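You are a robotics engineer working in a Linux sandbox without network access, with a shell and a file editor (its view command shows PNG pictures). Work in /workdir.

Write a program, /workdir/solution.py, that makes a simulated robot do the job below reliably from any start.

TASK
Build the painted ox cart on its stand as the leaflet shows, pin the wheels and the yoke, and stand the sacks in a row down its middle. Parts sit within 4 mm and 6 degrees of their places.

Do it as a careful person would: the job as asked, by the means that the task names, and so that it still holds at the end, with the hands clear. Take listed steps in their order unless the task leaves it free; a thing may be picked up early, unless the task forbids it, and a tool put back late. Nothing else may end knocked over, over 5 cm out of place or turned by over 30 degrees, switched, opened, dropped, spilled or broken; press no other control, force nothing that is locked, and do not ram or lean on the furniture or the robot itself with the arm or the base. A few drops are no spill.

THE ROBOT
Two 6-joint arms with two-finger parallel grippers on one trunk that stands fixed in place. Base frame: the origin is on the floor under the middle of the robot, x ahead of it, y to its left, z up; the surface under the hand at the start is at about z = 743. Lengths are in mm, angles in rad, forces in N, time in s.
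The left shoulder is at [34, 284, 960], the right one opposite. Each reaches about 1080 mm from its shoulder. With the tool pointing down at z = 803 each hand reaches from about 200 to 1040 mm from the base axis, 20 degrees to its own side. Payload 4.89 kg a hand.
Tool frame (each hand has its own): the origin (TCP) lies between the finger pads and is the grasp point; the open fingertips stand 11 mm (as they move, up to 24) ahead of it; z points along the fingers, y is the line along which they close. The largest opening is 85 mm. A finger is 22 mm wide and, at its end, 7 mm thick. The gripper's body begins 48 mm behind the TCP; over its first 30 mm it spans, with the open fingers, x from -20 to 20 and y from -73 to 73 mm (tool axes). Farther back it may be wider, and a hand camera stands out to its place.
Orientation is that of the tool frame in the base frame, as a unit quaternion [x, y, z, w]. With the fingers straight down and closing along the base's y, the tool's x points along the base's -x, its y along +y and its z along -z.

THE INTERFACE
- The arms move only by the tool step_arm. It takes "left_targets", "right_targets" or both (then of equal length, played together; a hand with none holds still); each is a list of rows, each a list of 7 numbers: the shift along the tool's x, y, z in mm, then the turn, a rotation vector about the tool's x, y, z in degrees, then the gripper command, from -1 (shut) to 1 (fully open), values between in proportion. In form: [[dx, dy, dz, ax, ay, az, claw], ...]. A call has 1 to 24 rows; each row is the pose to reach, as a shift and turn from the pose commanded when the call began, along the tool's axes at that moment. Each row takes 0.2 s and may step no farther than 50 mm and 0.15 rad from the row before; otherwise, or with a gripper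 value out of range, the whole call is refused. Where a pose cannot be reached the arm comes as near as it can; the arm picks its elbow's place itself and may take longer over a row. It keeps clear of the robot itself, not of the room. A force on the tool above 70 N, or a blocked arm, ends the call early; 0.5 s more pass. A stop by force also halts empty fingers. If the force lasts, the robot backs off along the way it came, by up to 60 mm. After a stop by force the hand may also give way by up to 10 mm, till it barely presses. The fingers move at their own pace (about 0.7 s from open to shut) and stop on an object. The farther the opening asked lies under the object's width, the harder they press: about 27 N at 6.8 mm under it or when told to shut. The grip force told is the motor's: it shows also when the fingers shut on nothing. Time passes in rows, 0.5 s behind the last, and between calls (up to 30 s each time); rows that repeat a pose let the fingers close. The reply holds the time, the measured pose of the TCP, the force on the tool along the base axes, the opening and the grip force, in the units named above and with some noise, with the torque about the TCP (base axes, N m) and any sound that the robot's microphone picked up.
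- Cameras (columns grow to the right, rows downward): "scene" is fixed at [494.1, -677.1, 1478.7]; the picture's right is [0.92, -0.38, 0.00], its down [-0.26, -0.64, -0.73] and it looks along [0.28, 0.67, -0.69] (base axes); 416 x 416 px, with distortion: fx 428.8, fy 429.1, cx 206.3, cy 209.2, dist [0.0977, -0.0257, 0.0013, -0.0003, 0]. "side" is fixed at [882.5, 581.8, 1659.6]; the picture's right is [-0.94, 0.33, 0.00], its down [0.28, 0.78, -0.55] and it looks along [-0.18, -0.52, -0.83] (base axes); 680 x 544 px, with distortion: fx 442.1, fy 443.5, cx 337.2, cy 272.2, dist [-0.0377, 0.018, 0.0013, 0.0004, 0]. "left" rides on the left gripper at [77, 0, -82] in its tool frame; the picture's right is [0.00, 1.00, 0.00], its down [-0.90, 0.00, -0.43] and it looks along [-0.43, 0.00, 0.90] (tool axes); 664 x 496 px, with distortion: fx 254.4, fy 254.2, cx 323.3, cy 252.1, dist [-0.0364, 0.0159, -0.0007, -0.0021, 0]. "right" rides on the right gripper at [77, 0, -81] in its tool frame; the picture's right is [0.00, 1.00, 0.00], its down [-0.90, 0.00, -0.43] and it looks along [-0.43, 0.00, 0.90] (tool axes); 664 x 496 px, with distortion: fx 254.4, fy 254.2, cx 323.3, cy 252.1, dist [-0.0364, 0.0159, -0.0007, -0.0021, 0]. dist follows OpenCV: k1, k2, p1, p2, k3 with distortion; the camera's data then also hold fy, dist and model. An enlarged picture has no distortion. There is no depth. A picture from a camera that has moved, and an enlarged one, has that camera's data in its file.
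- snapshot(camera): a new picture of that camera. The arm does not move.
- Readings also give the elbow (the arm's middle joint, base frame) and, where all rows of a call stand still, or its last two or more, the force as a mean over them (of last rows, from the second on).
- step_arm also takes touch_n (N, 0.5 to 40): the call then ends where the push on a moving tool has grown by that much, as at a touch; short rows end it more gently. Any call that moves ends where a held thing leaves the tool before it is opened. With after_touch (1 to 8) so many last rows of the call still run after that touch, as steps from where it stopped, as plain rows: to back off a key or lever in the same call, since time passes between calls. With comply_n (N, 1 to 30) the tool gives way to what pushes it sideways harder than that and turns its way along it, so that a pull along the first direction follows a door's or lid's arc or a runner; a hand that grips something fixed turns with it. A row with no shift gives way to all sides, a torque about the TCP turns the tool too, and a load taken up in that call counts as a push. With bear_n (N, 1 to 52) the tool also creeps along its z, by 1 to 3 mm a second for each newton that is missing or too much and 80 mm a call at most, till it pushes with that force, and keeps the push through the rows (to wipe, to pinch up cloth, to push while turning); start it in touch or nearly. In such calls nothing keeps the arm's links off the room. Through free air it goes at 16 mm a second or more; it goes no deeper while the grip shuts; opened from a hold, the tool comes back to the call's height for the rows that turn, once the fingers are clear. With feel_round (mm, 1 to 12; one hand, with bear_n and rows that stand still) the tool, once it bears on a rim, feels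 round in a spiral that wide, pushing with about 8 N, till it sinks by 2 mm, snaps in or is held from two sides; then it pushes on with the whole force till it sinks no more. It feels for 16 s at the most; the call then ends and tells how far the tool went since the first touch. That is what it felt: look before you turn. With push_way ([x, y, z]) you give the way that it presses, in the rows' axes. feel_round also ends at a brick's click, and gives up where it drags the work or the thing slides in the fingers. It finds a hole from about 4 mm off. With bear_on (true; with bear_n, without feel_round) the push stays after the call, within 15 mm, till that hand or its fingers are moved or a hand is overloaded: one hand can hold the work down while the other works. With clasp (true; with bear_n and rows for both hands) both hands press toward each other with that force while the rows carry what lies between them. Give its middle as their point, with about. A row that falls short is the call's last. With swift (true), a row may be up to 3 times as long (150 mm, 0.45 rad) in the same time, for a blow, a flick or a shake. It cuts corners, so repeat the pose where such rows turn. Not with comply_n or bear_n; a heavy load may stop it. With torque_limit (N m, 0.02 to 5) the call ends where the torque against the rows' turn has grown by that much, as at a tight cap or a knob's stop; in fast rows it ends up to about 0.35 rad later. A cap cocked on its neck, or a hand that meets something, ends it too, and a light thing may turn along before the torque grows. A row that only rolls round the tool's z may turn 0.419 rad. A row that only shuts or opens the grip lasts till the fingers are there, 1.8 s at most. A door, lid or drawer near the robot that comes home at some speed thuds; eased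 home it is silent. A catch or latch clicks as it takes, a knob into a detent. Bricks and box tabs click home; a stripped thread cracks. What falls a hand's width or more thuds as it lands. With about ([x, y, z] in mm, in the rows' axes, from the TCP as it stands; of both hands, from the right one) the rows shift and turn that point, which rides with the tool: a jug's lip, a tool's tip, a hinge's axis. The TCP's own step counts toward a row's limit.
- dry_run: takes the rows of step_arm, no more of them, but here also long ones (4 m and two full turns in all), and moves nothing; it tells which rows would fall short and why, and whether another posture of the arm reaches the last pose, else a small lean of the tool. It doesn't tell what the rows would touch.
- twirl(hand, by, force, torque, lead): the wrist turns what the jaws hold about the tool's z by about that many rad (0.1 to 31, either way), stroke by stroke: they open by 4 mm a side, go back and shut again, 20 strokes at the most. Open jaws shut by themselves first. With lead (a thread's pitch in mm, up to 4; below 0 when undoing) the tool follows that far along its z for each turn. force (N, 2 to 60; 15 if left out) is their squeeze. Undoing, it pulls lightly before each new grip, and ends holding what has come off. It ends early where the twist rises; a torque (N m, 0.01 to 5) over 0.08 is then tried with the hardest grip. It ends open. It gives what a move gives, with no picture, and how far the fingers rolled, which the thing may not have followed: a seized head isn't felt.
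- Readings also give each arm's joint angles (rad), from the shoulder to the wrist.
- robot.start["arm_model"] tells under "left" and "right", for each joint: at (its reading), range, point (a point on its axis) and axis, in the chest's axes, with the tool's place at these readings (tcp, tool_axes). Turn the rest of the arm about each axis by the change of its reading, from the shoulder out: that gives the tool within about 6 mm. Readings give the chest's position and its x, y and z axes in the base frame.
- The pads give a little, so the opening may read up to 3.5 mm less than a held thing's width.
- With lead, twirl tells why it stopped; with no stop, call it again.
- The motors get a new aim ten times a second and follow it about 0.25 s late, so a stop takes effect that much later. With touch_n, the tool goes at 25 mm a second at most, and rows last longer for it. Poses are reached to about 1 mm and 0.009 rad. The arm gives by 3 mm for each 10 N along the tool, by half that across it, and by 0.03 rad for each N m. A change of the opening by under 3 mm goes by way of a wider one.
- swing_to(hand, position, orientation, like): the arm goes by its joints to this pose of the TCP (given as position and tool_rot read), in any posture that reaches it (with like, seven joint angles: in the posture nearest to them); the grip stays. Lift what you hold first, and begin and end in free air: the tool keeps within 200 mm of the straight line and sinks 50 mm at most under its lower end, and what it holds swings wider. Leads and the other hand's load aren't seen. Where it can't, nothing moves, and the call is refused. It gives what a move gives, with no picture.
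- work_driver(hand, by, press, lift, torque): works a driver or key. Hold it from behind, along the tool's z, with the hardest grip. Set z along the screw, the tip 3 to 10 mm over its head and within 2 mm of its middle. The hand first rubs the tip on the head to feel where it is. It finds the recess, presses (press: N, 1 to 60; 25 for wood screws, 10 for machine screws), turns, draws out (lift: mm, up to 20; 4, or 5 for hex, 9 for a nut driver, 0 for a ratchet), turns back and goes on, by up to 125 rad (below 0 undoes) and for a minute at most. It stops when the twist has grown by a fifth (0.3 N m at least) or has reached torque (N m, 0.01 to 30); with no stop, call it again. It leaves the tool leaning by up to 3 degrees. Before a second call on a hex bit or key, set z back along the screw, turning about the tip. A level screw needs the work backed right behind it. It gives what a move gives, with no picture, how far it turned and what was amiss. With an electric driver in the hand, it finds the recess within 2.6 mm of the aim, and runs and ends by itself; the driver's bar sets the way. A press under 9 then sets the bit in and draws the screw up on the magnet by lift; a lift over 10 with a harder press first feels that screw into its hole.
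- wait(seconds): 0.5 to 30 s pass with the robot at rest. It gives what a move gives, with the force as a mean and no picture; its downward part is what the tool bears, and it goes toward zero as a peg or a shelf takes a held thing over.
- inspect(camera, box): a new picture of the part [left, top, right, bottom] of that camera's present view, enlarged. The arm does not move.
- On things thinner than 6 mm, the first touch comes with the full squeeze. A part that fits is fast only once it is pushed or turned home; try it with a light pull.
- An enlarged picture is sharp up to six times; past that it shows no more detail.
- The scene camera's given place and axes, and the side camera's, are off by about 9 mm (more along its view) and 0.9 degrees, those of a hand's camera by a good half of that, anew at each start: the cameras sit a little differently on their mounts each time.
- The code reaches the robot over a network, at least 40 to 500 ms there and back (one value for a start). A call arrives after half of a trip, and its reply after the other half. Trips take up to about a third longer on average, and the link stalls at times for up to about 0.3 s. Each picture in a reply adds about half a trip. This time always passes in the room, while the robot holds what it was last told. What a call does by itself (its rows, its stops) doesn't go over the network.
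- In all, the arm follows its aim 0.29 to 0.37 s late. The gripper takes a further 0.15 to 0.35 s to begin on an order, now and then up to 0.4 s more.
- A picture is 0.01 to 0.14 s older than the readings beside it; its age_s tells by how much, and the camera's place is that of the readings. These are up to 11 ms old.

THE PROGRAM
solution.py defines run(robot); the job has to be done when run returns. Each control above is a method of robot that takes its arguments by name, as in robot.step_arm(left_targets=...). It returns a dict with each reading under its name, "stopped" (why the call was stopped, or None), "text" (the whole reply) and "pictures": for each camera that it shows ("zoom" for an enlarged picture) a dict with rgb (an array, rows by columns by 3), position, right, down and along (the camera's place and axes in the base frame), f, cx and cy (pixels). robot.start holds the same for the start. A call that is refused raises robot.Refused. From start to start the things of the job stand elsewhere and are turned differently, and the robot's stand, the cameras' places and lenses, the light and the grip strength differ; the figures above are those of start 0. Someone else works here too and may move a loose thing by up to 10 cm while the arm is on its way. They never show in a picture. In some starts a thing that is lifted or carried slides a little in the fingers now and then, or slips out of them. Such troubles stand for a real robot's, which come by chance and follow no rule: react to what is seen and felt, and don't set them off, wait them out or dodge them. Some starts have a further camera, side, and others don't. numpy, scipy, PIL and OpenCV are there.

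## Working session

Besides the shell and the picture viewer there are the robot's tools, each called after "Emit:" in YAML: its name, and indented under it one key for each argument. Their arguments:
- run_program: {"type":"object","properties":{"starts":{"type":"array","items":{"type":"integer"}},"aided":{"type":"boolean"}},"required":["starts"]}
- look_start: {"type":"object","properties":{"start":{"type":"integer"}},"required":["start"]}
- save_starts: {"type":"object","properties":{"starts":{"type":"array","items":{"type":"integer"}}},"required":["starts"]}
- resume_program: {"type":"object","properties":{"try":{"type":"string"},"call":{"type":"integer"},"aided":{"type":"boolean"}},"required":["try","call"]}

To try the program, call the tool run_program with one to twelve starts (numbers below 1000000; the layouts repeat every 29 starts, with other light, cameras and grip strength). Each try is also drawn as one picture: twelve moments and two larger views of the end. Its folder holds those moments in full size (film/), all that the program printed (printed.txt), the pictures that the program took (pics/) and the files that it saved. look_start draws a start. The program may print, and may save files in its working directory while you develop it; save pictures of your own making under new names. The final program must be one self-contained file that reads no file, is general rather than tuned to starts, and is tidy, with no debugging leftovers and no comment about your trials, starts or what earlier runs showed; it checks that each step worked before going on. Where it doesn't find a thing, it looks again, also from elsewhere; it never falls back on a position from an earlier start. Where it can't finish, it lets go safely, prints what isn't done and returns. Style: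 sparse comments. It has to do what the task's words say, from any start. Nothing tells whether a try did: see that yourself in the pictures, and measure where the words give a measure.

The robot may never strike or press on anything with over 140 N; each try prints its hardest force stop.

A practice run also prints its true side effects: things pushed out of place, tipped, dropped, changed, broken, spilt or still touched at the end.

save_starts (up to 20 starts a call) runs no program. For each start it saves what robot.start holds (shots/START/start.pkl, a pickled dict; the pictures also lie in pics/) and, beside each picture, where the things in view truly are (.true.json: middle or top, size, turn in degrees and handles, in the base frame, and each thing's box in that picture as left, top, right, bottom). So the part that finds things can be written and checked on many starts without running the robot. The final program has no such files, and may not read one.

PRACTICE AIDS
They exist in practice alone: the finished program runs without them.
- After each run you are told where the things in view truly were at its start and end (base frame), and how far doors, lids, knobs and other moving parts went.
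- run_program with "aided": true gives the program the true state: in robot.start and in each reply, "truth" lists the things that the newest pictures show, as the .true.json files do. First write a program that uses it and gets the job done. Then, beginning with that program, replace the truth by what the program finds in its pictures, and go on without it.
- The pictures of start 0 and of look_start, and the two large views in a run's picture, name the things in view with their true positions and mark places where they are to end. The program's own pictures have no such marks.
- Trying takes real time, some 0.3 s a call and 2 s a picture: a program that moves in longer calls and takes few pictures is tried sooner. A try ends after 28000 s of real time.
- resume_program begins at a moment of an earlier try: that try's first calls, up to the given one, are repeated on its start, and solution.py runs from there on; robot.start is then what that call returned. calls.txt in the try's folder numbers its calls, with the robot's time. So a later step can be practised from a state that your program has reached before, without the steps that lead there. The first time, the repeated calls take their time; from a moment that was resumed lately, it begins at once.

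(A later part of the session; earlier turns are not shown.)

```bash
cd /workdir && cat src/d_parts.py
```

```text
# ---------------------------------------------------------------- the parts
# The cart's frame lies on the middle of the bed, with x away from the tongue. A part's z is the way
# in which it comes out of its place on the cart.

TABLE, BED_HEIGHT, RACK_HEIGHT, PLATE_HEIGHT = 743.0, 120.0, 32.0, 14.0
AXLE_Z, WHEEL_Y, PIN_Y, YOKE_X, TONGUE_Z = -35.0, 62.5, 96.0, -180.0, -22.0
UPRIGHT = turn('x', 90)
SAME = np.eye(4)


def turns(n):
    return [turn('z', 360 * k / n) for k in range(n)]


def block(x0, x1, y0, y1, z0, z1, T=SAME, round_=False):
    middle = T @ shift((x0 + x1) / 2, (y0 + y1) / 2, (z0 + z1) / 2)
    return middle, np.array([x1 - x0, y1 - y0, z1 - z0]) / 2, round_


def drum(r, z0, z1, T=SAME):
    return block(-r, r, -r, r, z0, z1, T, True)


def fill(blocks, gap, inset=0.0):
    """A grid of points through the blocks."""
    points = []
    for T, half, round_ in blocks:
        half = np.maximum(half - inset, 0)
        P = np.array(list(itertools.product(*(np.linspace(-h, h, int(np.ceil(2 * h / gap)) + 1) for h in half))))
        if round_:
            P[:, :2] *= np.minimum(1, half[0] / np.maximum(np.hypot(P[:, :1], P[:, 1:2]), 1e-6))
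        points.append(apply(T, P))
    return np.concatenate(points)


def depth_in(blocks, P):
    """Signed distance of each point from the blocks, below zero inside."""
    poses, half, round_ = (np.array(k) for k in zip(*blocks))
    return signed_distance(poses, half, round_, P).min(0)


def signed_distance(poses, half, round_, P):
    local = np.abs((P[None] - poses[:, None, :3, 3]) @ poses[:, :3, :3])
    local[round_, :, 0] = np.hypot(local[round_, :, 0], local[round_, :, 1])
    local[round_, :, 1] = -1e3
    d = local - half[:, None]
    out = np.maximum(d, 0)
    return np.sqrt((out * out).sum(2)) + np.minimum(d.max(2), 0)


def finger_reach(width):
    """How far the fingertips stand ahead of the TCP."""
    return np.sqrt(57.5 ** 2 - (width / 2 - 5.7) ** 2) - 33


class Grasp:
    """The tool in a part's frame: it closes along y on a point that lies depth behind the fingertips."""

    def __init__(self, point, tilt, width, depth, across=0.0, cost=0.0, frame=SAME, span=0.0):
        self.T = frame @ pose(point) @ turn('y', 180 + tilt) @ shift(across, 0, depth - finger_reach(width))
        self.point, self.width, self.span, self.cost = apply(frame, point), width, max(span, width), cost
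        self.mounts = frame[2, 2] > 0.999


def top_grasps(point, width, depth, tilts, frames=(SAME,), cost=0.0):
    return [Grasp(point, side * tilt, width, depth, 0, cost + tilt / 30, frame)
            for frame in frames for tilt in tilts for side in {1, -1 if tilt else 1}]


def low_grasps(point, width, room, leans, frames=(SAME,), cost=0.0, span=0.0):
    """Grasps on a lying part, leaning toward its top, whose fingers end room below the point."""
    grasps = []
    for frame, lean, side in itertools.product(frames, leans, (1, -1)):
        s, c = np.sin(np.radians(lean)), np.cos(np.radians(lean))
        edge = min(11.0, room / max(2 * s, 1e-6))
        grasps.append(Grasp(point, side * (90 - lean), width, (room - edge * s) / c, -side * (11 - edge),
                            cost + abs(lean - 45) / 30, frame, span))
    return grasps


class Kind:
    """What is known of a kind of thing.

    rests are its poses on a flat support, same the turns that leave it as it is, feet the points that go
    in first, travel how far they slide in, and drops how far above its place it may be let go.
    """

    def __init__(self, name, colour, mesh, blocks, rests, painted=None, same=(SAME,), grasps=(),
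                 travel=0.0, feet=((0, 0, 0),), drops=(0,)):
        self.name, self.colour, self.mesh, self.blocks = name, colour, mesh, blocks
        self.rests, self.same, self.travel, self.feet, self.drops = rests, same, travel, np.array(feet, float), drops
        self.grasps = sorted(grasps, key=lambda grasp: grasp.cost)
        self.round = len(same) > 4
        self.corners = fill([block(*np.c_[mesh.low, mesh.high].ravel())], 1e4)
        painted = painted or blocks
        self.size = size = np.prod(painted[0][1]) ** (1 / 3)
        chance = np.random.default_rng(0)
        self.body = chance.permutation(fill(painted, size / 2, 1.5))[:60]
        margin = 4 + size / 10
        around = fill(painted, size / 2, -margin)
        self.around = chance.permutation(around[depth_in(painted, around) > 0.9 * margin])[:60]
        self.centre = painted[0][0][:3, 3]

    def apart(self, A, B):
        """Distance in mm and angle in degrees between two poses, but for turns that make no difference."""
        turned = angle(A[:3, 2], B[:3, 2]) if self.round else min(apart(A @ S, B)[1] for S in self.same)
        return np.linalg.norm(apply(A, self.centre) - apply(B, self.centre)), turned

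    def squared(self, T):
        """The same pose, with a round part's y level."""
        if not self.round or abs(T[2, 2]) > 0.995:
            return T
        y = unit(np.cross(T[:3, 2], UP))
        return pose(T[:3, 3], np.c_[np.cross(y, T[:3, 2]), y, T[:3, 2]])

    def balls(self):
        balls = []
        for b in self.blocks:
            thin = max(b[1].min(), 2.0)
            P = np.unique(fill([b], max(1.6 * thin, 9), thin).round(2), axis=0)
            balls.append(np.c_[P, np.full(len(P), 1.15 * thin)])
        return np.concatenate(balls)


def stand_kind():
    mesh = Mesh().box(-83, 83, -61, 61, -22, 0, ORANGE).box(-200, -83, -9, 9, -40, -22, ORANGE)
    for x, y in itertools.product((-70, 70), (-48, 48)):
        mesh.hole(rect(x - 6.3, x + 6.3, y - 6.3, y + 6.3), 0)
    for x in (YOKE_X - 12, YOKE_X + 12):
        mesh.box(x - 2.25, x + 2.25, -9, 9, -22, -17.5, PLAIN)
    mesh.hole(circle(2.65, 12, YOKE_X), TONGUE_Z).box(-12, 12, -61, 61, -48, -22, GREEN)
    for side in (1, -1):
        mesh.lathe([(6, 61), (6, 106), (4, 109)], PLAIN, shift(z=AXLE_Z) @ turn('x', -90 * side))
        mesh.hole(circle(2.5, 12, 0, side * PIN_Y), AXLE_Z + 5.75)
    mesh.box(-195, 90, -105, 105, -120, -106, PLAIN)
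    mesh.box(-20, 20, -20, 20, -106, -48, PLAIN, plain=True).box(-146, -134, -6, 6, -106, -40, PLAIN, plain=True)
    painted = [block(-83, 83, -61, 61, -22, 0), block(-200, -83, -9, 9, -40, -22)]
    blocks = painted + [block(-195, 90, -105, 105, -120, -106), block(-12, 12, -61, 61, -48, -22),
                        drum(6, -109, 109, shift(z=AXLE_Z) @ UPRIGHT), block(-194, -166, -9, 9, -22, -17.5),
                        block(-20, 20, -20, 20, -106, -48), block(-146, -134, -6, 6, -106, -40)]
    grasps = [Grasp((0, 0, 0), tilt, 18, 8, 0, abs(tilt) / 30, shift(-150, 0, -30) @ T, 22) for T in turns(2) for tilt in (0, 25, -25)]
    return Kind('stand', ORANGE, mesh, blocks, [shift(z=BED_HEIGHT)], painted, grasps=grasps)


def rack_kind():
    mesh = Mesh().box(-25, 225, -95, 95, -RACK_HEIGHT, 0, TAN)
    return Kind('rack', TAN, mesh, [block(-25, 225, -95, 95, -RACK_HEIGHT, 0)], [shift(z=RACK_HEIGHT)])


def leaflet_kind():
    lean = turn('y', 28.7)
    blocks = [block(0, 4, -210, 210, 0, 320, lean), block(20, 190, -210, 210, 0, 30)]
    kind = Kind('leaflet', PAPER, Mesh().box(0, 2, -210, 210, 0, 320, PAPER, lean), blocks, [SAME], blocks[:1])
    rim = lambda d: apply(lean, [(0, y, z) for y in np.linspace(-210 - d, 210 + d, 15) for z in np.linspace(-d, 200, 9)
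                                 if z == -d or abs(y) > 209 + d])
    kind.body, kind.around = rim(-8), rim(10)
    return kind


def stake_kind():
    """The grooves face along x and y."""
    s, w, d = 9.95, 3.6, 5.2
    ring = np.array([(-s, -s), (s, -s), (s, -w), (d, -w), (d, w), (s, w), (s, s), (w, s), (w, d), (-w, d), (-w, s), (-s, s)])
    mesh = Mesh().prism(ring, 0, 70, YELLOW)
    mesh.loft([(rect(-h, h, -h, h), z) for h, z in ((4.2, -17.3), (6, -14.8), (6, 0))], PLAIN)
    blocks = [block(-10, 10, -10, 10, 0, 70), block(-6, 6, -6, 6, -17.3, 0)]
    rests = [shift(z=10) @ turn('y', 90) @ T for T in turns(4)] + [shift(z=70) @ turn('y', 180)]
    grasps = (top_grasps((0, 0, 56), 20, 15, (0, 15, 30, 45), turns(4))
              + low_grasps((0, 0, 55), 20, 8.5, (30, 45, 60), turns(4), 3))
    return Kind('stake', YELLOW, mesh, blocks, rests, blocks[:1], grasps=grasps, travel=17.3, feet=[(0, 0, -17.3)])


def panel_kind(name, colour, half, low, high):
    x = np.linspace(1, -1, 13)
    ring = np.r_[[(-half, 3), (2 - half, 0), (half - 2, 0), (half, 3)], np.c_[x * half, high - (high - low) * x * x]]
    mesh = Mesh().prism(ring, -2.95, 2.95, colour, UPRIGHT)
    blocks = [block(-half, half, -3, 3, 0, low), block(-0.7 * half, 0.7 * half, -3, 3, low, high)]
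    rests = [shift(z=3) @ turn('x', 90), shift(z=3) @ turn('x', -90)]
    grasps = top_grasps((0, 0, high - 13), 6, 14, (0, 15, 30)) + [
        Grasp((-side * aside, 0, high - 11), side * tilt, 6, 12, 0, tilt / 30)
        for tilt, aside in ((45, 11), (54, 19)) for side in (1, -1)]
    return Kind(name, colour, mesh, blocks, rests, same=turns(2), grasps=grasps, travel=70,
                feet=[(half - 3, 0, 0), (3 - half, 0, 0)])


def wheel_kind():
    """It is held by its hub, since there is no room for a finger between the wheel and the cart."""
    mesh = Mesh().lathe([(64.9, 0), (64.9, 9.6)], PLAIN, n=48).lathe([(14, 9.6), (14, 24)], BLUE)
    mesh.hole(circle(6.5, 20), 24).hole(circle(6.5, 20), 0, turn('x', 180))
    blocks = [drum(65, 0, 10), drum(14, 10, 24)]
    grasps = []
    for tilt in (-50, -35, -20, 0, 20, 35, 50):
        s, c = np.sin(np.radians(abs(tilt))), np.cos(np.radians(tilt))
        edge = 11.0 if tilt == 0 else 6.0
        grasps.append(Grasp((0, 0, 18), tilt, 28, (6 - edge * s) / c, -np.sign(tilt) * (11 - edge), abs(abs(tilt) - 20) / 30))
    return Kind('wheel', PAINTED, mesh, blocks, [SAME, shift(z=23.2) @ turn('y', 164.6)], blocks[:1], turns(24), grasps, 109 - WHEEL_Y)


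def pin_kind():
    mesh = Mesh().lathe([(1.1, -26), (2.2, -23), (2.2, 0)], BRASS, n=16).lathe([(6.05, 0), (6.05, 14), (4, 17)], BRASS)
    blocks = [drum(6, 0, 17), drum(2.2, -26, 0)]
    grasps = top_grasps((0, 0, 8), 12, 6.5, (0,)) + [
        Grasp((0, 0, 8), side * tilt, 12, 5, -side * 3, tilt / 30) for tilt in (15, 30) for side in (1, -1)]
    grasps += low_grasps((0, 0, 8), 12, 5, (0, 20, 35, 45, 55), cost=2)
    askew = lambda z, *angles: [shift(z=z) @ turn('x', a) for a in angles]
    grasps += low_grasps((0, 0, 0), 12, 5, (20, 35, 45, 55), askew(8, 180), 2)
    for a, span in ((14, 16), (27, 22), (40, 32)):
        grasps += low_grasps((0, 0, 0), 12, 5, (0, 20, 35, 45), askew(8, a, -a, 180 - a, a - 180), 2 + a / 8, span)
    grasps += low_grasps((0, 0, 0), 43, 5, (0, 20, 35, 50), askew(-4.5, 90), 5)
    grasps += low_grasps((0, 0, 0), 40, 5, (0, 20), askew(-4.5, 70, 110), 9, 43)
    return Kind('pin', BRASS, mesh, blocks, [shift(z=6) @ turn('y', 90), shift(z=17) @ turn('y', 180)],
                same=turns(24), grasps=grasps, travel=26, feet=[(0, 0, -26)], drops=(0, 5, 10))


def yoke_kind():
    a = np.linspace(0, np.pi, 9)
    half = np.r_[[(9.6, 5.2), (9.6, 0)], np.c_[43 - 20 * np.cos(a), 12.7 * np.sin(a)],
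                 [(76, 0), (78.5, 14.3), (71.5, 17.6), (46.4, 25.5), (38, 25.1), (9.6, 17)]]
    mesh = Mesh().prism(np.r_[half, half[::-1] * [-1, 1]], -9.05, 9.05, GREEN, UPRIGHT).hole(circle(2.6, 12), 17)
    painted = [block(-78, 78, -9, 9, 10, 18), block(-58, -26, -9, 9, 14, 25), block(26, 58, -9, 9, 14, 25)]
    blocks = [block(-78.5, 78.5, -9, 9, 0, 17.5), block(-64, -18, -9, 9, 17, 25.5), block(18, 64, -9, 9, 17, 25.5)]
    rests = [SAME, shift(z=9) @ turn('x', 90), shift(z=9) @ turn('x', -90), shift(z=25.5) @ turn('x', 180)]
    grasps = [g for x in (-23, 23) for g in top_grasps((x, 0, 12), 18, 9, (0,)) + top_grasps((x, 0, 13), 18, 6, (15, 30))]
    return Kind('yoke', GREEN, mesh, blocks, rests, painted, turns(2), grasps, 5.2, [(9.6, 0, 0), (-9.6, 0, 0)])


def sack_kind():
    mesh = Mesh().lathe([(15, 0), (20, 7), (20, 52.5), (18.5, 57.7), (7, 69), (10.5, 82)], JUTE)
    blocks = [drum(20, 0, 60), drum(11, 60, 82)]
    grasps = top_grasps((0, 0, 44), 40, 11, (0, 15, 30)) + low_grasps((0, 0, 36), 40, 16, (30, 45, 60), cost=3)
    return Kind('sack', JUTE, mesh, blocks, [SAME, shift(z=20) @ turn('y', 90)], [drum(20, 0, 58), drum(8, 58, 82)],
                turns(24), grasps, 70)


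STAND, RACK, LEAFLET, STAKE, WHEEL, PIN, YOKE, SACK = (make() for make in (
    stand_kind, rack_kind, leaflet_kind, stake_kind, wheel_kind, pin_kind, yoke_kind, sack_kind))
GATE, SIDE = panel_kind('gate', BLUE, 42.45, 55.9, 65.9), panel_kind('side', RED, 64.5, 49.5, 60)


def rack_load(side):
    """What the left (1) or the right (-1) rack holds."""
    return [(GATE, shift(52, 0, -14) @ turn('z', 90)), (SIDE, shift(150, -45 * side, -14)),
            (WHEEL, shift(151.5, 45 * side, 41) @ turn('z', 90 * side) @ turn('y', 90)),
            *((STAKE, shift(0, y, 0) @ turn('z', -90 * side)) for y in (-75, 75))]


def leaflet_steps():
    """The places on the cart, step by step as the leaflet has them."""
    corners = ((-70, -48, 0), (70, -48, 90), (70, 48, 180), (-70, 48, 270))
    return [('stake', STAKE, [shift(x, y) @ turn('z', yaw) for x, y, yaw in corners]),
            ('gate', GATE, [shift(x) @ turn('z', 90) for x in (-70, 70)]),
            ('side', SIDE, [shift(0, y) for y in (-48, 48)]),
            ('wheel', WHEEL, [shift(0, s * WHEEL_Y, AXLE_Z) @ turn('z', 90 * s) @ turn('y', 90) for s in (-1, 1)]),
            ('wheel pin', PIN, [shift(0, s * PIN_Y, AXLE_Z + 6) for s in (-1, 1)]),
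            ('yoke', YOKE, [shift(YOKE_X, 0, TONGUE_Z - 5.2) @ turn('z', 90)]),
            ('yoke pin', PIN, [shift(YOKE_X, 0, TONGUE_Z + 11.8)]),
            ('sack', SACK, [shift(x) for x in (42.5, 0, -42.5)])]
```

```bash
cd /workdir && cat src/i_build.py src/j_run.py
```

```text
# ---------------------------------------------------------------- handling the parts

IN_HAND = (3, 0.8, 3, 1.2, 5, 1.2)
IN_SLOT = (0.7, 0.7, 0.2, 1, 1, 2)
ON_TABLE = (4, 4, 0.3, 0.5, 0.5, 6)
IN_SEAT = (0.3, 0.3, 0.1, 0.4, 0.4, 1.5)
ANY_WAY = (3, 3, 3, 4, 4, 4)
SEEN = 0.42


def spun_like(kind, T, model):
    """T, turned as the kind allows to be most like the model."""
    if not kind.round:
        return min((T @ S for S in kind.same), key=lambda option: apart(option, model)[1])
    R = T[:3, :3].T @ model[:3, :3]
    return T @ turn('z', np.degrees(np.arctan2(R[1, 0] - R[0, 1], R[0, 0] + R[1, 1])))


def bounds(thing):
    return apply(thing.at, thing.kind.corners)


def mouths(seat):
    """Where the part's feet enter its seat."""
    out, travel = way_out(seat)
    return apply(seat.at, seat.kind.feet) + out * travel


def rims(seat):
    ring = np.c_[circle(12, 6), np.full(6, 2.0)] @ seat.at[:3, :3].T
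    return (mouths(seat)[:, None] + ring).reshape(-1, 3)


class Hands(Cell):
    """Takes parts and puts them into their seats."""

    def __init__(self, robot):
        super().__init__(robot)
        self.seats, self.doubts = [], []

    def seat_of(self, part):
        """The seat in which the part sits, if any."""
        for seat in self.seats:
            if seat.kind is part.kind and part.parent is self.stand:
                off, turned = part.kind.apart(part.at, seat.at)
                if off < 3 and turned < 5:
                    return seat
        return None

    def doubt(self, thing, why):
        if thing not in self.doubts:
            self.doubts.append(thing)
        return Mishap(why)

    def sight(self, arm, part):
        """Measures a part that lies before the open hand."""
        views, holder = [self.look(arm, bounds(part), 25)], part.parent
        before = part.at
        if holder:
            self.fit(views, [holder, *self.riders(holder)], [holder.play((3, 3, 0.01, 0.01, 0.01, 1))], (6, 3, 1.5))
        tried, start = [], part.local
        for k, spin in enumerate(turns(4 if part.kind is STAKE else 1)):
            part.local = start @ spin
            unknown = part.play(SLIDING if part is self.stand else IN_SLOT if holder else ON_TABLE)
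            support, = self.fit(views, [part], [unknown], FINE[1:] if holder else (6, *FINE))
            tried.append((support + 0.04 * (k == 0), part.local))
        support, part.local = max(tried, key=by_cost)
        note('sight', part.kind.name, [t[0] for t in tried], untwist(inv(before) @ part.at))  #dev
        if support < SEEN:
            part.local = start
            raise self.doubt(part, f'the {part.kind.name} is not where it was')
        if part.kind.apart(before, part.at)[1] > 25:
            raise Mishap(f'the {part.kind.name} is turned another way')

    def seize(self, part, arm, grasp, stance):
        """Closes the hand on a part."""
        seat = part.at @ stance.spin
        grip = seat @ grasp.T
        self.make_way(arm, [grip, grip @ shift(z=-BACK), arm.raised(grip, 60)])
        arm.opening = min(grasp.span + 2 * stance.gap, OPEN)
        self.go(arm, grip @ shift(z=-BACK))
        self.sight(arm, part)
        part.local = part.local @ inv(part.at) @ spun_like(part.kind, part.at, seat)
        grip = part.at @ grasp.T
        try:
            arm.line(grip @ shift(z=-48))
            if arm.run([grip @ shift(z=-d) for d in (42, 36, 30, 24, 18, 13, 9, 6, 4, 2, 1, 0)], comply_n=30, touch_n=5):
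                note('touch on the way in', untwist(inv(grip) @ arm.at), arm.force)  #dev
                if apart(arm.at, grip)[0] > 3:
                    raise self.doubt(part, f'the hand met something on its way to the {part.kind.name}')
                arm.line(moved(arm.at, 1.5 * UP))
            arm.grip(0)
            note('grip', arm.width, untwist(inv(grip) @ arm.at), arm.force)  #dev
            if not max(grasp.width - 5, 2) < arm.width < grasp.span + 2.5:
                raise self.doubt(part, f'the grip on the {part.kind.name} is wrong')
        except Mishap:
            self.release(arm, grasp.span + 2 * stance.gap)
            raise

    def release(self, arm, opening):
        arm.grip(min(opening, OPEN))
        arm.line(arm.at @ shift(z=-BACK))

    def pick(self, part, plan):
        arm, grasp = plan.arm, plan.grasp
        self.seize(part, arm, grasp, plan.take)
        out, travel = way_out(part)
        hover = moved(arm.at, out * (travel + HOVER))
        lie = part.local, part.parent
        part.hand_to(arm)
        part.local = twist(untwist(part.local @ grasp.T) * (1, 0, 1, 0, 1, 0)) @ inv(grasp.T)
        arm.held, arm.grasp = part, grasp
        if arm.line(hover, 5, touch_n=15):
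            (part.local, part.parent), arm.held = lie, None
            self.release(arm, grasp.span + 2 * plan.take.gap)
            raise self.doubt(part, f'the {part.kind.name} is stuck')
        arm.line(arm.raised(hover, RISE))

    def guides(self, seat):
        """The parts on the cart that take the feet of the part for this seat, with their own seats."""
        return [(t, self.seat_of(t)) for t in self.riders(seat.parent)
                if self.seat_of(t) and depth_in(t.blocks(), mouths(seat)).min() < 1]

    def gauge(self, arm, seat, watchers, reaches=FINE):
        """Measures the held part against its seat, in the pictures of these arms."""
        part, holder = arm.held, seat.parent
        P = np.concatenate([bounds(part), rims(seat)])
        views = [self.look(each, P, 14) for each in watchers]
        guides = [guide for guide, _ in self.guides(seat)]
        start, before = part.local, (holder.local, [g.local for g in guides])

        def measure(slip):
            holder.local = before[0]
            for guide, local in zip(guides, before[1]):
                guide.local = local
            pivot = pose(apply(start, arm.grasp.point))
            part.local = pivot @ slip @ inv(pivot) @ start
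            unknowns = [part.play(IN_HAND, arm.grasp.point), holder.play(SLIDING, apply(inv(holder.at), P.mean(0)))]
            unknowns += [each.play() for each in watchers] + [guide.play(IN_SEAT, np.zeros(3)) for guide in guides]
            return self.fit(views, [part, holder, *guides], unknowns, reaches)

        support = measure(SAME)
        if support[0] < SEEN + 0.1:
            slips = [shift(x, 0, z) @ turn('y', a) for x, z in ((0, 0), (0, 8), (8, 0), (-8, 0)) for a in (0, 15, -15, 35, -35)]
            support = measure(max(slips, key=lambda slip: measure(slip)[0]))
        part.local = spun_like(part.kind, part.local, start)
        note('gauge', len(views), support, 'in hand', untwist(part.local @ arm.grasp.T), 'holder', untwist(inv(before[0]) @ holder.local)[[0, 1, 5]])  #dev
        if support[1] < SEEN:
            holder.local, part.local = before[0], start
            raise self.doubt(holder, f'the {holder.kind.name} is not where it was')
        if support[0] < SEEN:
            part.local = start
            raise Mishap(f'the {part.kind.name} is not seen in the hand')

    def entry(self, seat):
        """The seat's pose, shifted as its guides are."""
        P, local = mouths(seat), []
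        for guide, place in self.guides(seat):
            p = P[depth_in(guide.blocks(), P).argmin()]
            q = apply(guide.at @ inv(spun_like(guide.kind, place.at, guide.at)), p)
            local.append(apply(inv(seat.at), [p, q]))
        if not local:
            return seat.at
        p, q = np.array(local).swapaxes(0, 1)
        slope = np.diff(q[:, 1] - p[:, 1])[0] / np.diff(p[:, 0])[0] if len(p) == 2 else 0
        return seat.at @ shift(*(q - p).mean(0)[:2]) @ turn('z', np.degrees(slope))

    def hold_stance(self, arm, seat):
        part = arm.held
        stance = best_stance(arm, self.room(), inv(part.local), arm.grasp.span, seat, part.kind.drops if seat.parent else (0,))
        if not np.isfinite(stance.cost):
            raise Mishap(f'the {part.kind.name} cannot be put there as it is held')
        return stance

    def put(self, arm, seat):
        """Slides the held part into its seat and lets go."""
        part = arm.held
        out, travel = way_out(seat)
        stance = self.hold_stance(arm, seat)
        aim = lambda height, probe=SAME: moved(self.entry(seat), out * height) @ probe @ stance.spin @ inv(part.local)
        path = lambda: [arm.raised(aim(travel + HOVER), RISE), aim(travel + HOVER), aim(0), aim(0) @ shift(z=-BACK)]
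        self.make_way(arm, path())
        self.go(arm, path()[0])
        watchers = [arm]
        if seat.parent:
            planned = part.local
            self.gauge(arm, seat, watchers, (7, *FINE))
            if np.any(np.array(apart(planned, part.local)) > (2.5, 4)):
                stance = self.hold_stance(arm, seat)
                self.make_way(arm, path())
                self.go(arm, path()[0])
            watcher = self.view_from([self.other(arm)], rims(seat), without=[part], beside=path(),
                                     across=[(aim(travel) @ NOMINAL_MOUNT)[:3, 3]])
            watchers += [watcher] if watcher else []
        try:
            self.insert(arm, seat, aim, stance.drop, watchers)
        except Mishap:
            if arm.width > 2:
                height = (arm.at - aim(0))[:3, 3] @ out
                arm.line(moved(arm.at, out * max(travel + HOVER - height, 0)))
                arm.line(arm.raised(arm.at, RISE))
            raise
        arm.held = None
        part.local, part.parent = seat.local @ stance.spin, seat.parent
        self.release(arm, arm.grasp.span + 2 * stance.gap)
        self.confirm(part, seat, watchers)

    def insert(self, arm, seat, aim, drop, watchers):
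        part = arm.held
        out, travel = way_out(seat)
        lever = 2 * np.abs(part.kind.feet[:, 0]).max()
        chance = np.random.default_rng(len(self.things) + int(abs(arm.force[0]) * 100))
        if arm.line(aim(travel + HOVER), 5, touch_n=5):
            raise Mishap(f'the {part.kind.name} met something on its way')
        for attempt in range(12 if seat.parent else 1):
            if seat.parent and attempt in (0, 1, 6):
                self.gauge(arm, seat, watchers)
            probe = SAME
            if attempt not in (0, 1, 6):
                x, a, b = chance.normal(size=3) * (0.35 + 0.05 * attempt)
                probe = shift(x, (a + b) / 2 if lever else a) @ turn('z', np.degrees((a - b) / lever) if lever else 0)
            hover = aim(travel + HOVER, probe)
            arm.line(hover, 3)
            arm.settle(hover, apply(part.local, part.kind.feet.mean(0)))
            start, end = arm.at, drop or -1.2
            off = untwist(inv(hover @ part.local) @ start @ part.local)  #dev
            slow = np.arange(travel + HOVER - 1, max(travel - 5, end), -1.0)
            heights = [*slow, *np.linspace(slow[-1], end, int((slow[-1] - end) / 4) + 2)[1:]]
            touched = arm.run([moved(start, out * (h - travel - HOVER)) for h in heights], comply_n=30, touch_n=5)
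            short = (arm.at - aim(0))[:3, 3] @ out
            note('insert', attempt, 'off', off, 'short', short, touched, 'then', untwist(inv(aim(short) @ part.local) @ part.at), arm.force, arm.torque)  #dev
            if short < drop + (1.5 if seat.parent else 5):
                return
            arm.line(moved(arm.at, out * (travel + HOVER - short)), 5)
        raise Mishap(f'the {part.kind.name} does not go in')

    def confirm(self, part, seat, watchers):
        """Looks whether the part has stayed where it was put."""
        holder = seat.parent
        if holder is None:
            self.doubts.append(part)
            return
        views = [self.look(each, bounds(part), 22) for each in watchers]
        unknowns = [part.play(ANY_WAY), holder.play(SLIDING, apply(inv(holder.at), part.centre))]
        support = self.fit(views, [part, holder], unknowns + [each.play() for each in watchers])
        part.local = spun_like(part.kind, part.local, seat.local)
        note('confirm', support, untwist(inv(spun_like(part.kind, seat.local, part.local)) @ part.local))  #dev
        if min(support) < SEEN or holder is self.stand and not self.seat_of(part):
            raise self.doubt(part, f'the {part.kind.name} does not sit right')


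# ---------------------------------------------------------------- the job

class Builder(Hands):

    def __init__(self, robot):
        super().__init__(robot)
        self.steps, self.sweeps, self.drawn = [], 1, np.zeros(3)

    def loose(self, kind):
        return [t for t in self.things if t.kind is kind and not self.seat_of(t)]

    def open_seats(self, seats):
        taken = [self.seat_of(t) for t in self.things]
        return [seat for seat in seats if seat not in taken]

    def views_round(self, centre, reach):
        if reach < 60:
            return self.views_of(fill([block(-25, 25, -25, 25, -10, 25, pose(centre))], 25), 2, 20)
        return self.views_of(fill([block(-reach, reach, -reach, reach, 0, 0, shift(*centre[:2], TABLE + 40))], reach / 2), 3, ranges=(300, 380))

    def next_sweep(self):
        self.sweeps += 1
        return self.sweep(self.sweeps)

    def refind_holder(self, holder):
        """Finds the stand or a rack anew, with what it bears."""
        group = [holder, *self.riders(holder)]
        middle = apply(holder.at, holder.kind.mesh.middle)
        for wide in (False, True):
            views = self.next_sweep() if wide else self.views_round(middle, 180)
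            start = holder.local
            self.fit(views, group, [holder.play((8, 8, 0.01, 0.01, 0.01, 3))], COARSE[1:])
            if self.fit(views, group, [holder.play(SLIDING)], (4, 2, 1.5))[0] > 0.55:
                return
            holder.local = start
            members = [(t.kind, t.local) for t in group]
            everything, self.things = self.things, [t for t in self.things if t not in group]
            found = self.find_large(views, members, holder.centre - (150, 150, 20), holder.centre + (150, 150, 20))
            self.things = everything
            if found:
                holder.local = found[0].local
                if self.fit(views, group, [holder.play(SLIDING)], (4, 2, 1.5))[0] > 0.55:
                    return
                holder.local = start
        raise self.doubt(holder, f'the {holder.kind.name} is not found')

    def lodge(self, part):
        """Enters a part that was found, as on the cart if it is on its way into a seat."""
        self.things.append(part)
        for seat in self.seats:
            if seat.kind is part.kind:
                x, y, z = apply(inv(seat.at), part.at[:3, 3])
                if np.hypot(x, y) < 4 and -3 < z < seat.kind.travel and part.kind.apart(part.at, seat.at)[1] < 12:
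                    part.hand_to(self.stand)

    def look_for(self, kind, centre, near=False):
        """Looks for a part round a point, and then all over the table."""
        for reach in (40,) if near else (40, 170, 0, 0):
            if reach:
                views = self.views_round(centre, reach)
                low = np.maximum(centre - (reach, reach, 4 * reach), WORK_LOW - (60, 0, 0))
                found = self.search(kind, views, low, centre + (reach, reach, 40))
            else:
                found = self.search(kind, self.next_sweep(), WORK_LOW - (60, 0, 0), WORK_HIGH + (100, 0, 150))
            if found and reach != 40:
                found = [self.look_for(kind, found[0].centre, True)]
            if any(found):
                return found[0]
        return None

    def examine(self, part):
        """Makes sure where a part is."""
        if part.parent is not None:
            self.refind_holder(part.parent)
            views, start = self.views_of(bounds(part), 2, 22, [part]), part.local
            support, = self.fit(views, [part], [part.play(ANY_WAY)], (6, *FINE))
            note('examine', part.kind.name, support, untwist(inv(start) @ part.local))  #dev
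            if support > SEEN + 0.1:
                return
            part.local = start
        self.things.remove(part)
        found = self.look_for(part.kind, part.centre)
        note('looked for', part.kind.name, found and (found.centre, found.at[:3, 2], found.centre - part.centre))  #dev
        if found:
            self.lodge(found)

    def clear_doubts(self):
        for arm in self.arms:
            if arm.held and arm.width < 2:
                part, arm.held = arm.held, None
                part.hand_to(None)
                self.doubts.append(part)
                arm.grip(40)
        while self.doubts:
            thing = self.doubts.pop()
            if thing.kind in (STAND, RACK):
                self.refind_holder(thing)
            elif thing in self.things:
                self.examine(thing)

    def slide_stand(self, way):
        """Draws the stand along the table by its tongue."""
        stand, room = self.stand, self.room()
        ends = [Thing(STAND, moved(stand.at, d)) for d in (0 * way, way)]
        options = []
        for arm, grasp in itertools.product(self.arms, STAND.grasps):
            here = best_stance(arm, room, grasp.T, grasp.span, ends[0])
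            there = best_stance(arm, self.room(without=[stand, *self.riders(stand)]), grasp.T, grasp.span, ends[1])
            options.append((grasp.cost + here.cost + there.cost, arm, grasp, here))
        cost, arm, grasp, stance = min(options, key=by_cost)
        if not np.isfinite(cost):
            raise Mishap('the stand cannot be taken hold of')
        self.seize(stand, arm, grasp, stance)
        start = arm.at
        try:
            arm.line(moved(start, way), 2, touch_n=25)
            note('slid', untwist(inv(start) @ arm.at), arm.force, arm.torque)  #dev
        finally:
            gone = (arm.at - start)[:3, 3] * (1, 1, 0)
            stand.local, self.drawn = moved(stand.local, gone), self.drawn + gone
            self.doubts.append(stand)
            self.release(arm, grasp.span + 2 * stance.gap)

    def way_nearer(self, parts, seats, cost):
        """The least shift of the stand that makes the first seat easy to reach, or None."""
        stand, home = self.stand, self.stand.local
        others = [b for t in self.things if stand not in (t, t.parent) for b in t.blocks()]
        plate = fill(stand.blocks()[2:3], 7)
        tight = min(depth_in(others, plate).min() - 0.5, 5)
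        best = (cost - 1.5, None)
        for far, side in itertools.product((15, 25, 35, 44, 60, 80), (0, 25, -25)):
            way = -far * turn('z', side)[:3, 0]
            if all(depth_in(others, plate + k * way).min() > tight for k in (0.25, 0.5, 0.75, 1)):
                stand.local = moved(home, way)
                planner = Planner(self)
                cost = min(planner.move(part, seats[0]).cost for part in parts)
                best = min(best, (cost + far / 25 + 3 * (far > 45), way), key=by_cost)
        stand.local = home
        return best[1]

    def put_by(self, arm):
        """Sets the held part down: into a rack if it has a slot there, else on the table."""
        part = arm.held
        slots = [Thing(kind, T, rack) for rack, side in zip((t for t in self.things if t.kind is RACK), (1, -1))
                 for kind, T in rack_load(side) if kind is part.kind]
        slots = [slot for slot in slots if all(np.linalg.norm(t.centre - slot.centre) > 15 for t in self.things if t.parent is not arm)]
        room, hold = self.room(), inv(part.local)
        for seats in (slots, list(Planner(self).spots(part))):
            options = [(best_stance(arm, room, hold, arm.grasp.span, seat).cost, seat) for seat in seats]
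            cost, seat = min(options, key=by_cost, default=(np.inf, None))
            if np.isfinite(cost):
                return self.put(arm, seat)
        raise Mishap(f'there is no place to set the {part.kind.name} down')

    def advance(self, seat, fails):
        """Does the next thing toward filling a seat."""
        kind = seat.kind
        holder = next((arm for arm in self.arms if arm.held), None)
        if holder:
            return self.put(holder, seat) if holder.held.kind is kind and holder.grasp.mounts and fails % 3 != 2 else self.put_by(holder)
        parts = self.loose(kind)
        if not parts:
            found = self.look_for(kind, self.stand.centre)
            if found is None:
                raise Mishap(f'no {kind.name} is found')
            return self.lodge(found)
        seats = [seat] + [other for other in self.open_seats(self.seats) if other.kind is kind and other is not seat]
        planner = Planner(self)
        part, plan = planner.share_out(parts, seats)
        if kind in (GATE, SIDE) and plan.cost > 5 and not self.drawn.any():
            way = self.way_nearer(parts, seats, plan.cost)
            note('draw nearer', plan.cost, way)  #dev
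            if way is not None:
                return self.slide_stand(way)
        if plan.cost > 13:
            cost, other, spot, first = planner.detour(parts, seat)
            if cost < 2 * plan.cost:
                part, seat, plan = other, spot, first
        if plan.arm is None:
            raise Mishap(f'no way is found to bring a {kind.name} to its place')
        note('==', kind.name, plan.arm.name, plan.cost, part.centre, '->', seat.centre, 'z', (part.at @ plan.take.spin @ plan.grasp.T)[:3, 2], (seat.at @ plan.put.spin @ plan.grasp.T)[:3, 2], plan.take.gap, plan.put.gap, plan.put.drop)  #dev
        self.pick(part, plan)
        self.put(plan.arm, seat)

    def fill(self, seat):
        fails = 0
        for _ in range(14):
            try:
                self.clear_doubts()
                if not self.open_seats([seat]):
                    return True
                self.advance(seat, fails)
            except Mishap as mishap:
                print(f'Trying again: {mishap}.')
                note('mishap')  #dev
                fails += 1
        return False

    def review(self):
        """Looks the cart over from all sides, and doubts what doesn't seem to sit right."""
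        P = np.concatenate([bounds(t) for t in self.riders(self.stand)])
        views = self.views_of(P, 4, 10, self.riders(self.stand), (280, 350))
        self.fit(views, [self.stand], [self.stand.play(SLIDING)], (4, 2, 1))
        for part in self.riders(self.stand):
            start = part.local
            support, = self.fit(views, [part], [part.play((1.5, 1.5, 1.5, 2, 2, 2))], (3, 1.5, 1))
            note('review', part.kind.name, support, untwist(inv(start) @ part.local))  #dev
            if support < SEEN or not self.seat_of(part):
                self.doubts.append(part)
            part.local = start

    def build(self):
        self.survey()
        if self.unseen:
            raise Mishap('the stand, the racks or the leaflet are not found')
        note('survey', [(t.kind.name, t.centre) for t in self.things if t.parent is None])  #dev
        for name, kind, places in leaflet_steps():
            seats = sorted((Thing(kind, T, self.stand) for T in places), key=lambda seat: -seat.centre[0])
            self.steps += [(name, seat) for seat in seats]
        self.seats = [seat for _, seat in self.steps]
        self.doubts = self.loose(PIN)
        for _ in range(3):
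            for seat in self.seats:
                if not self.fill(seat):
                    return
                if np.linalg.norm(self.drawn) > 46 and seat.kind is SIDE:
                    self.slide_stand(-self.drawn)
            self.review()
            self.clear_doubts()
            if not self.open_seats(self.seats):
                return

    def finish(self):
        for arm in self.arms:
            for _ in range(2):
                try:
                    if arm.held and arm.width > 2:
                        self.put_by(arm)
                except Mishap as mishap:
                    print(f'Trying again: {mishap}.')
        for arm in self.arms + self.arms[:1]:
            self.park(arm)


def run(robot):
    builder = Builder(robot)
    try:
        builder.build()
    except (Mishap, robot.Refused) as trouble:
        print(f'Stopped: {trouble}.')
    builder.finish()
    undone = [name for name, seat in builder.steps if builder.open_seats([seat])]
    if undone or not builder.steps:
        print('Not done:', ', '.join(undone) or 'the whole cart')
    else:
        print('The cart is built, pinned and loaded.')
```

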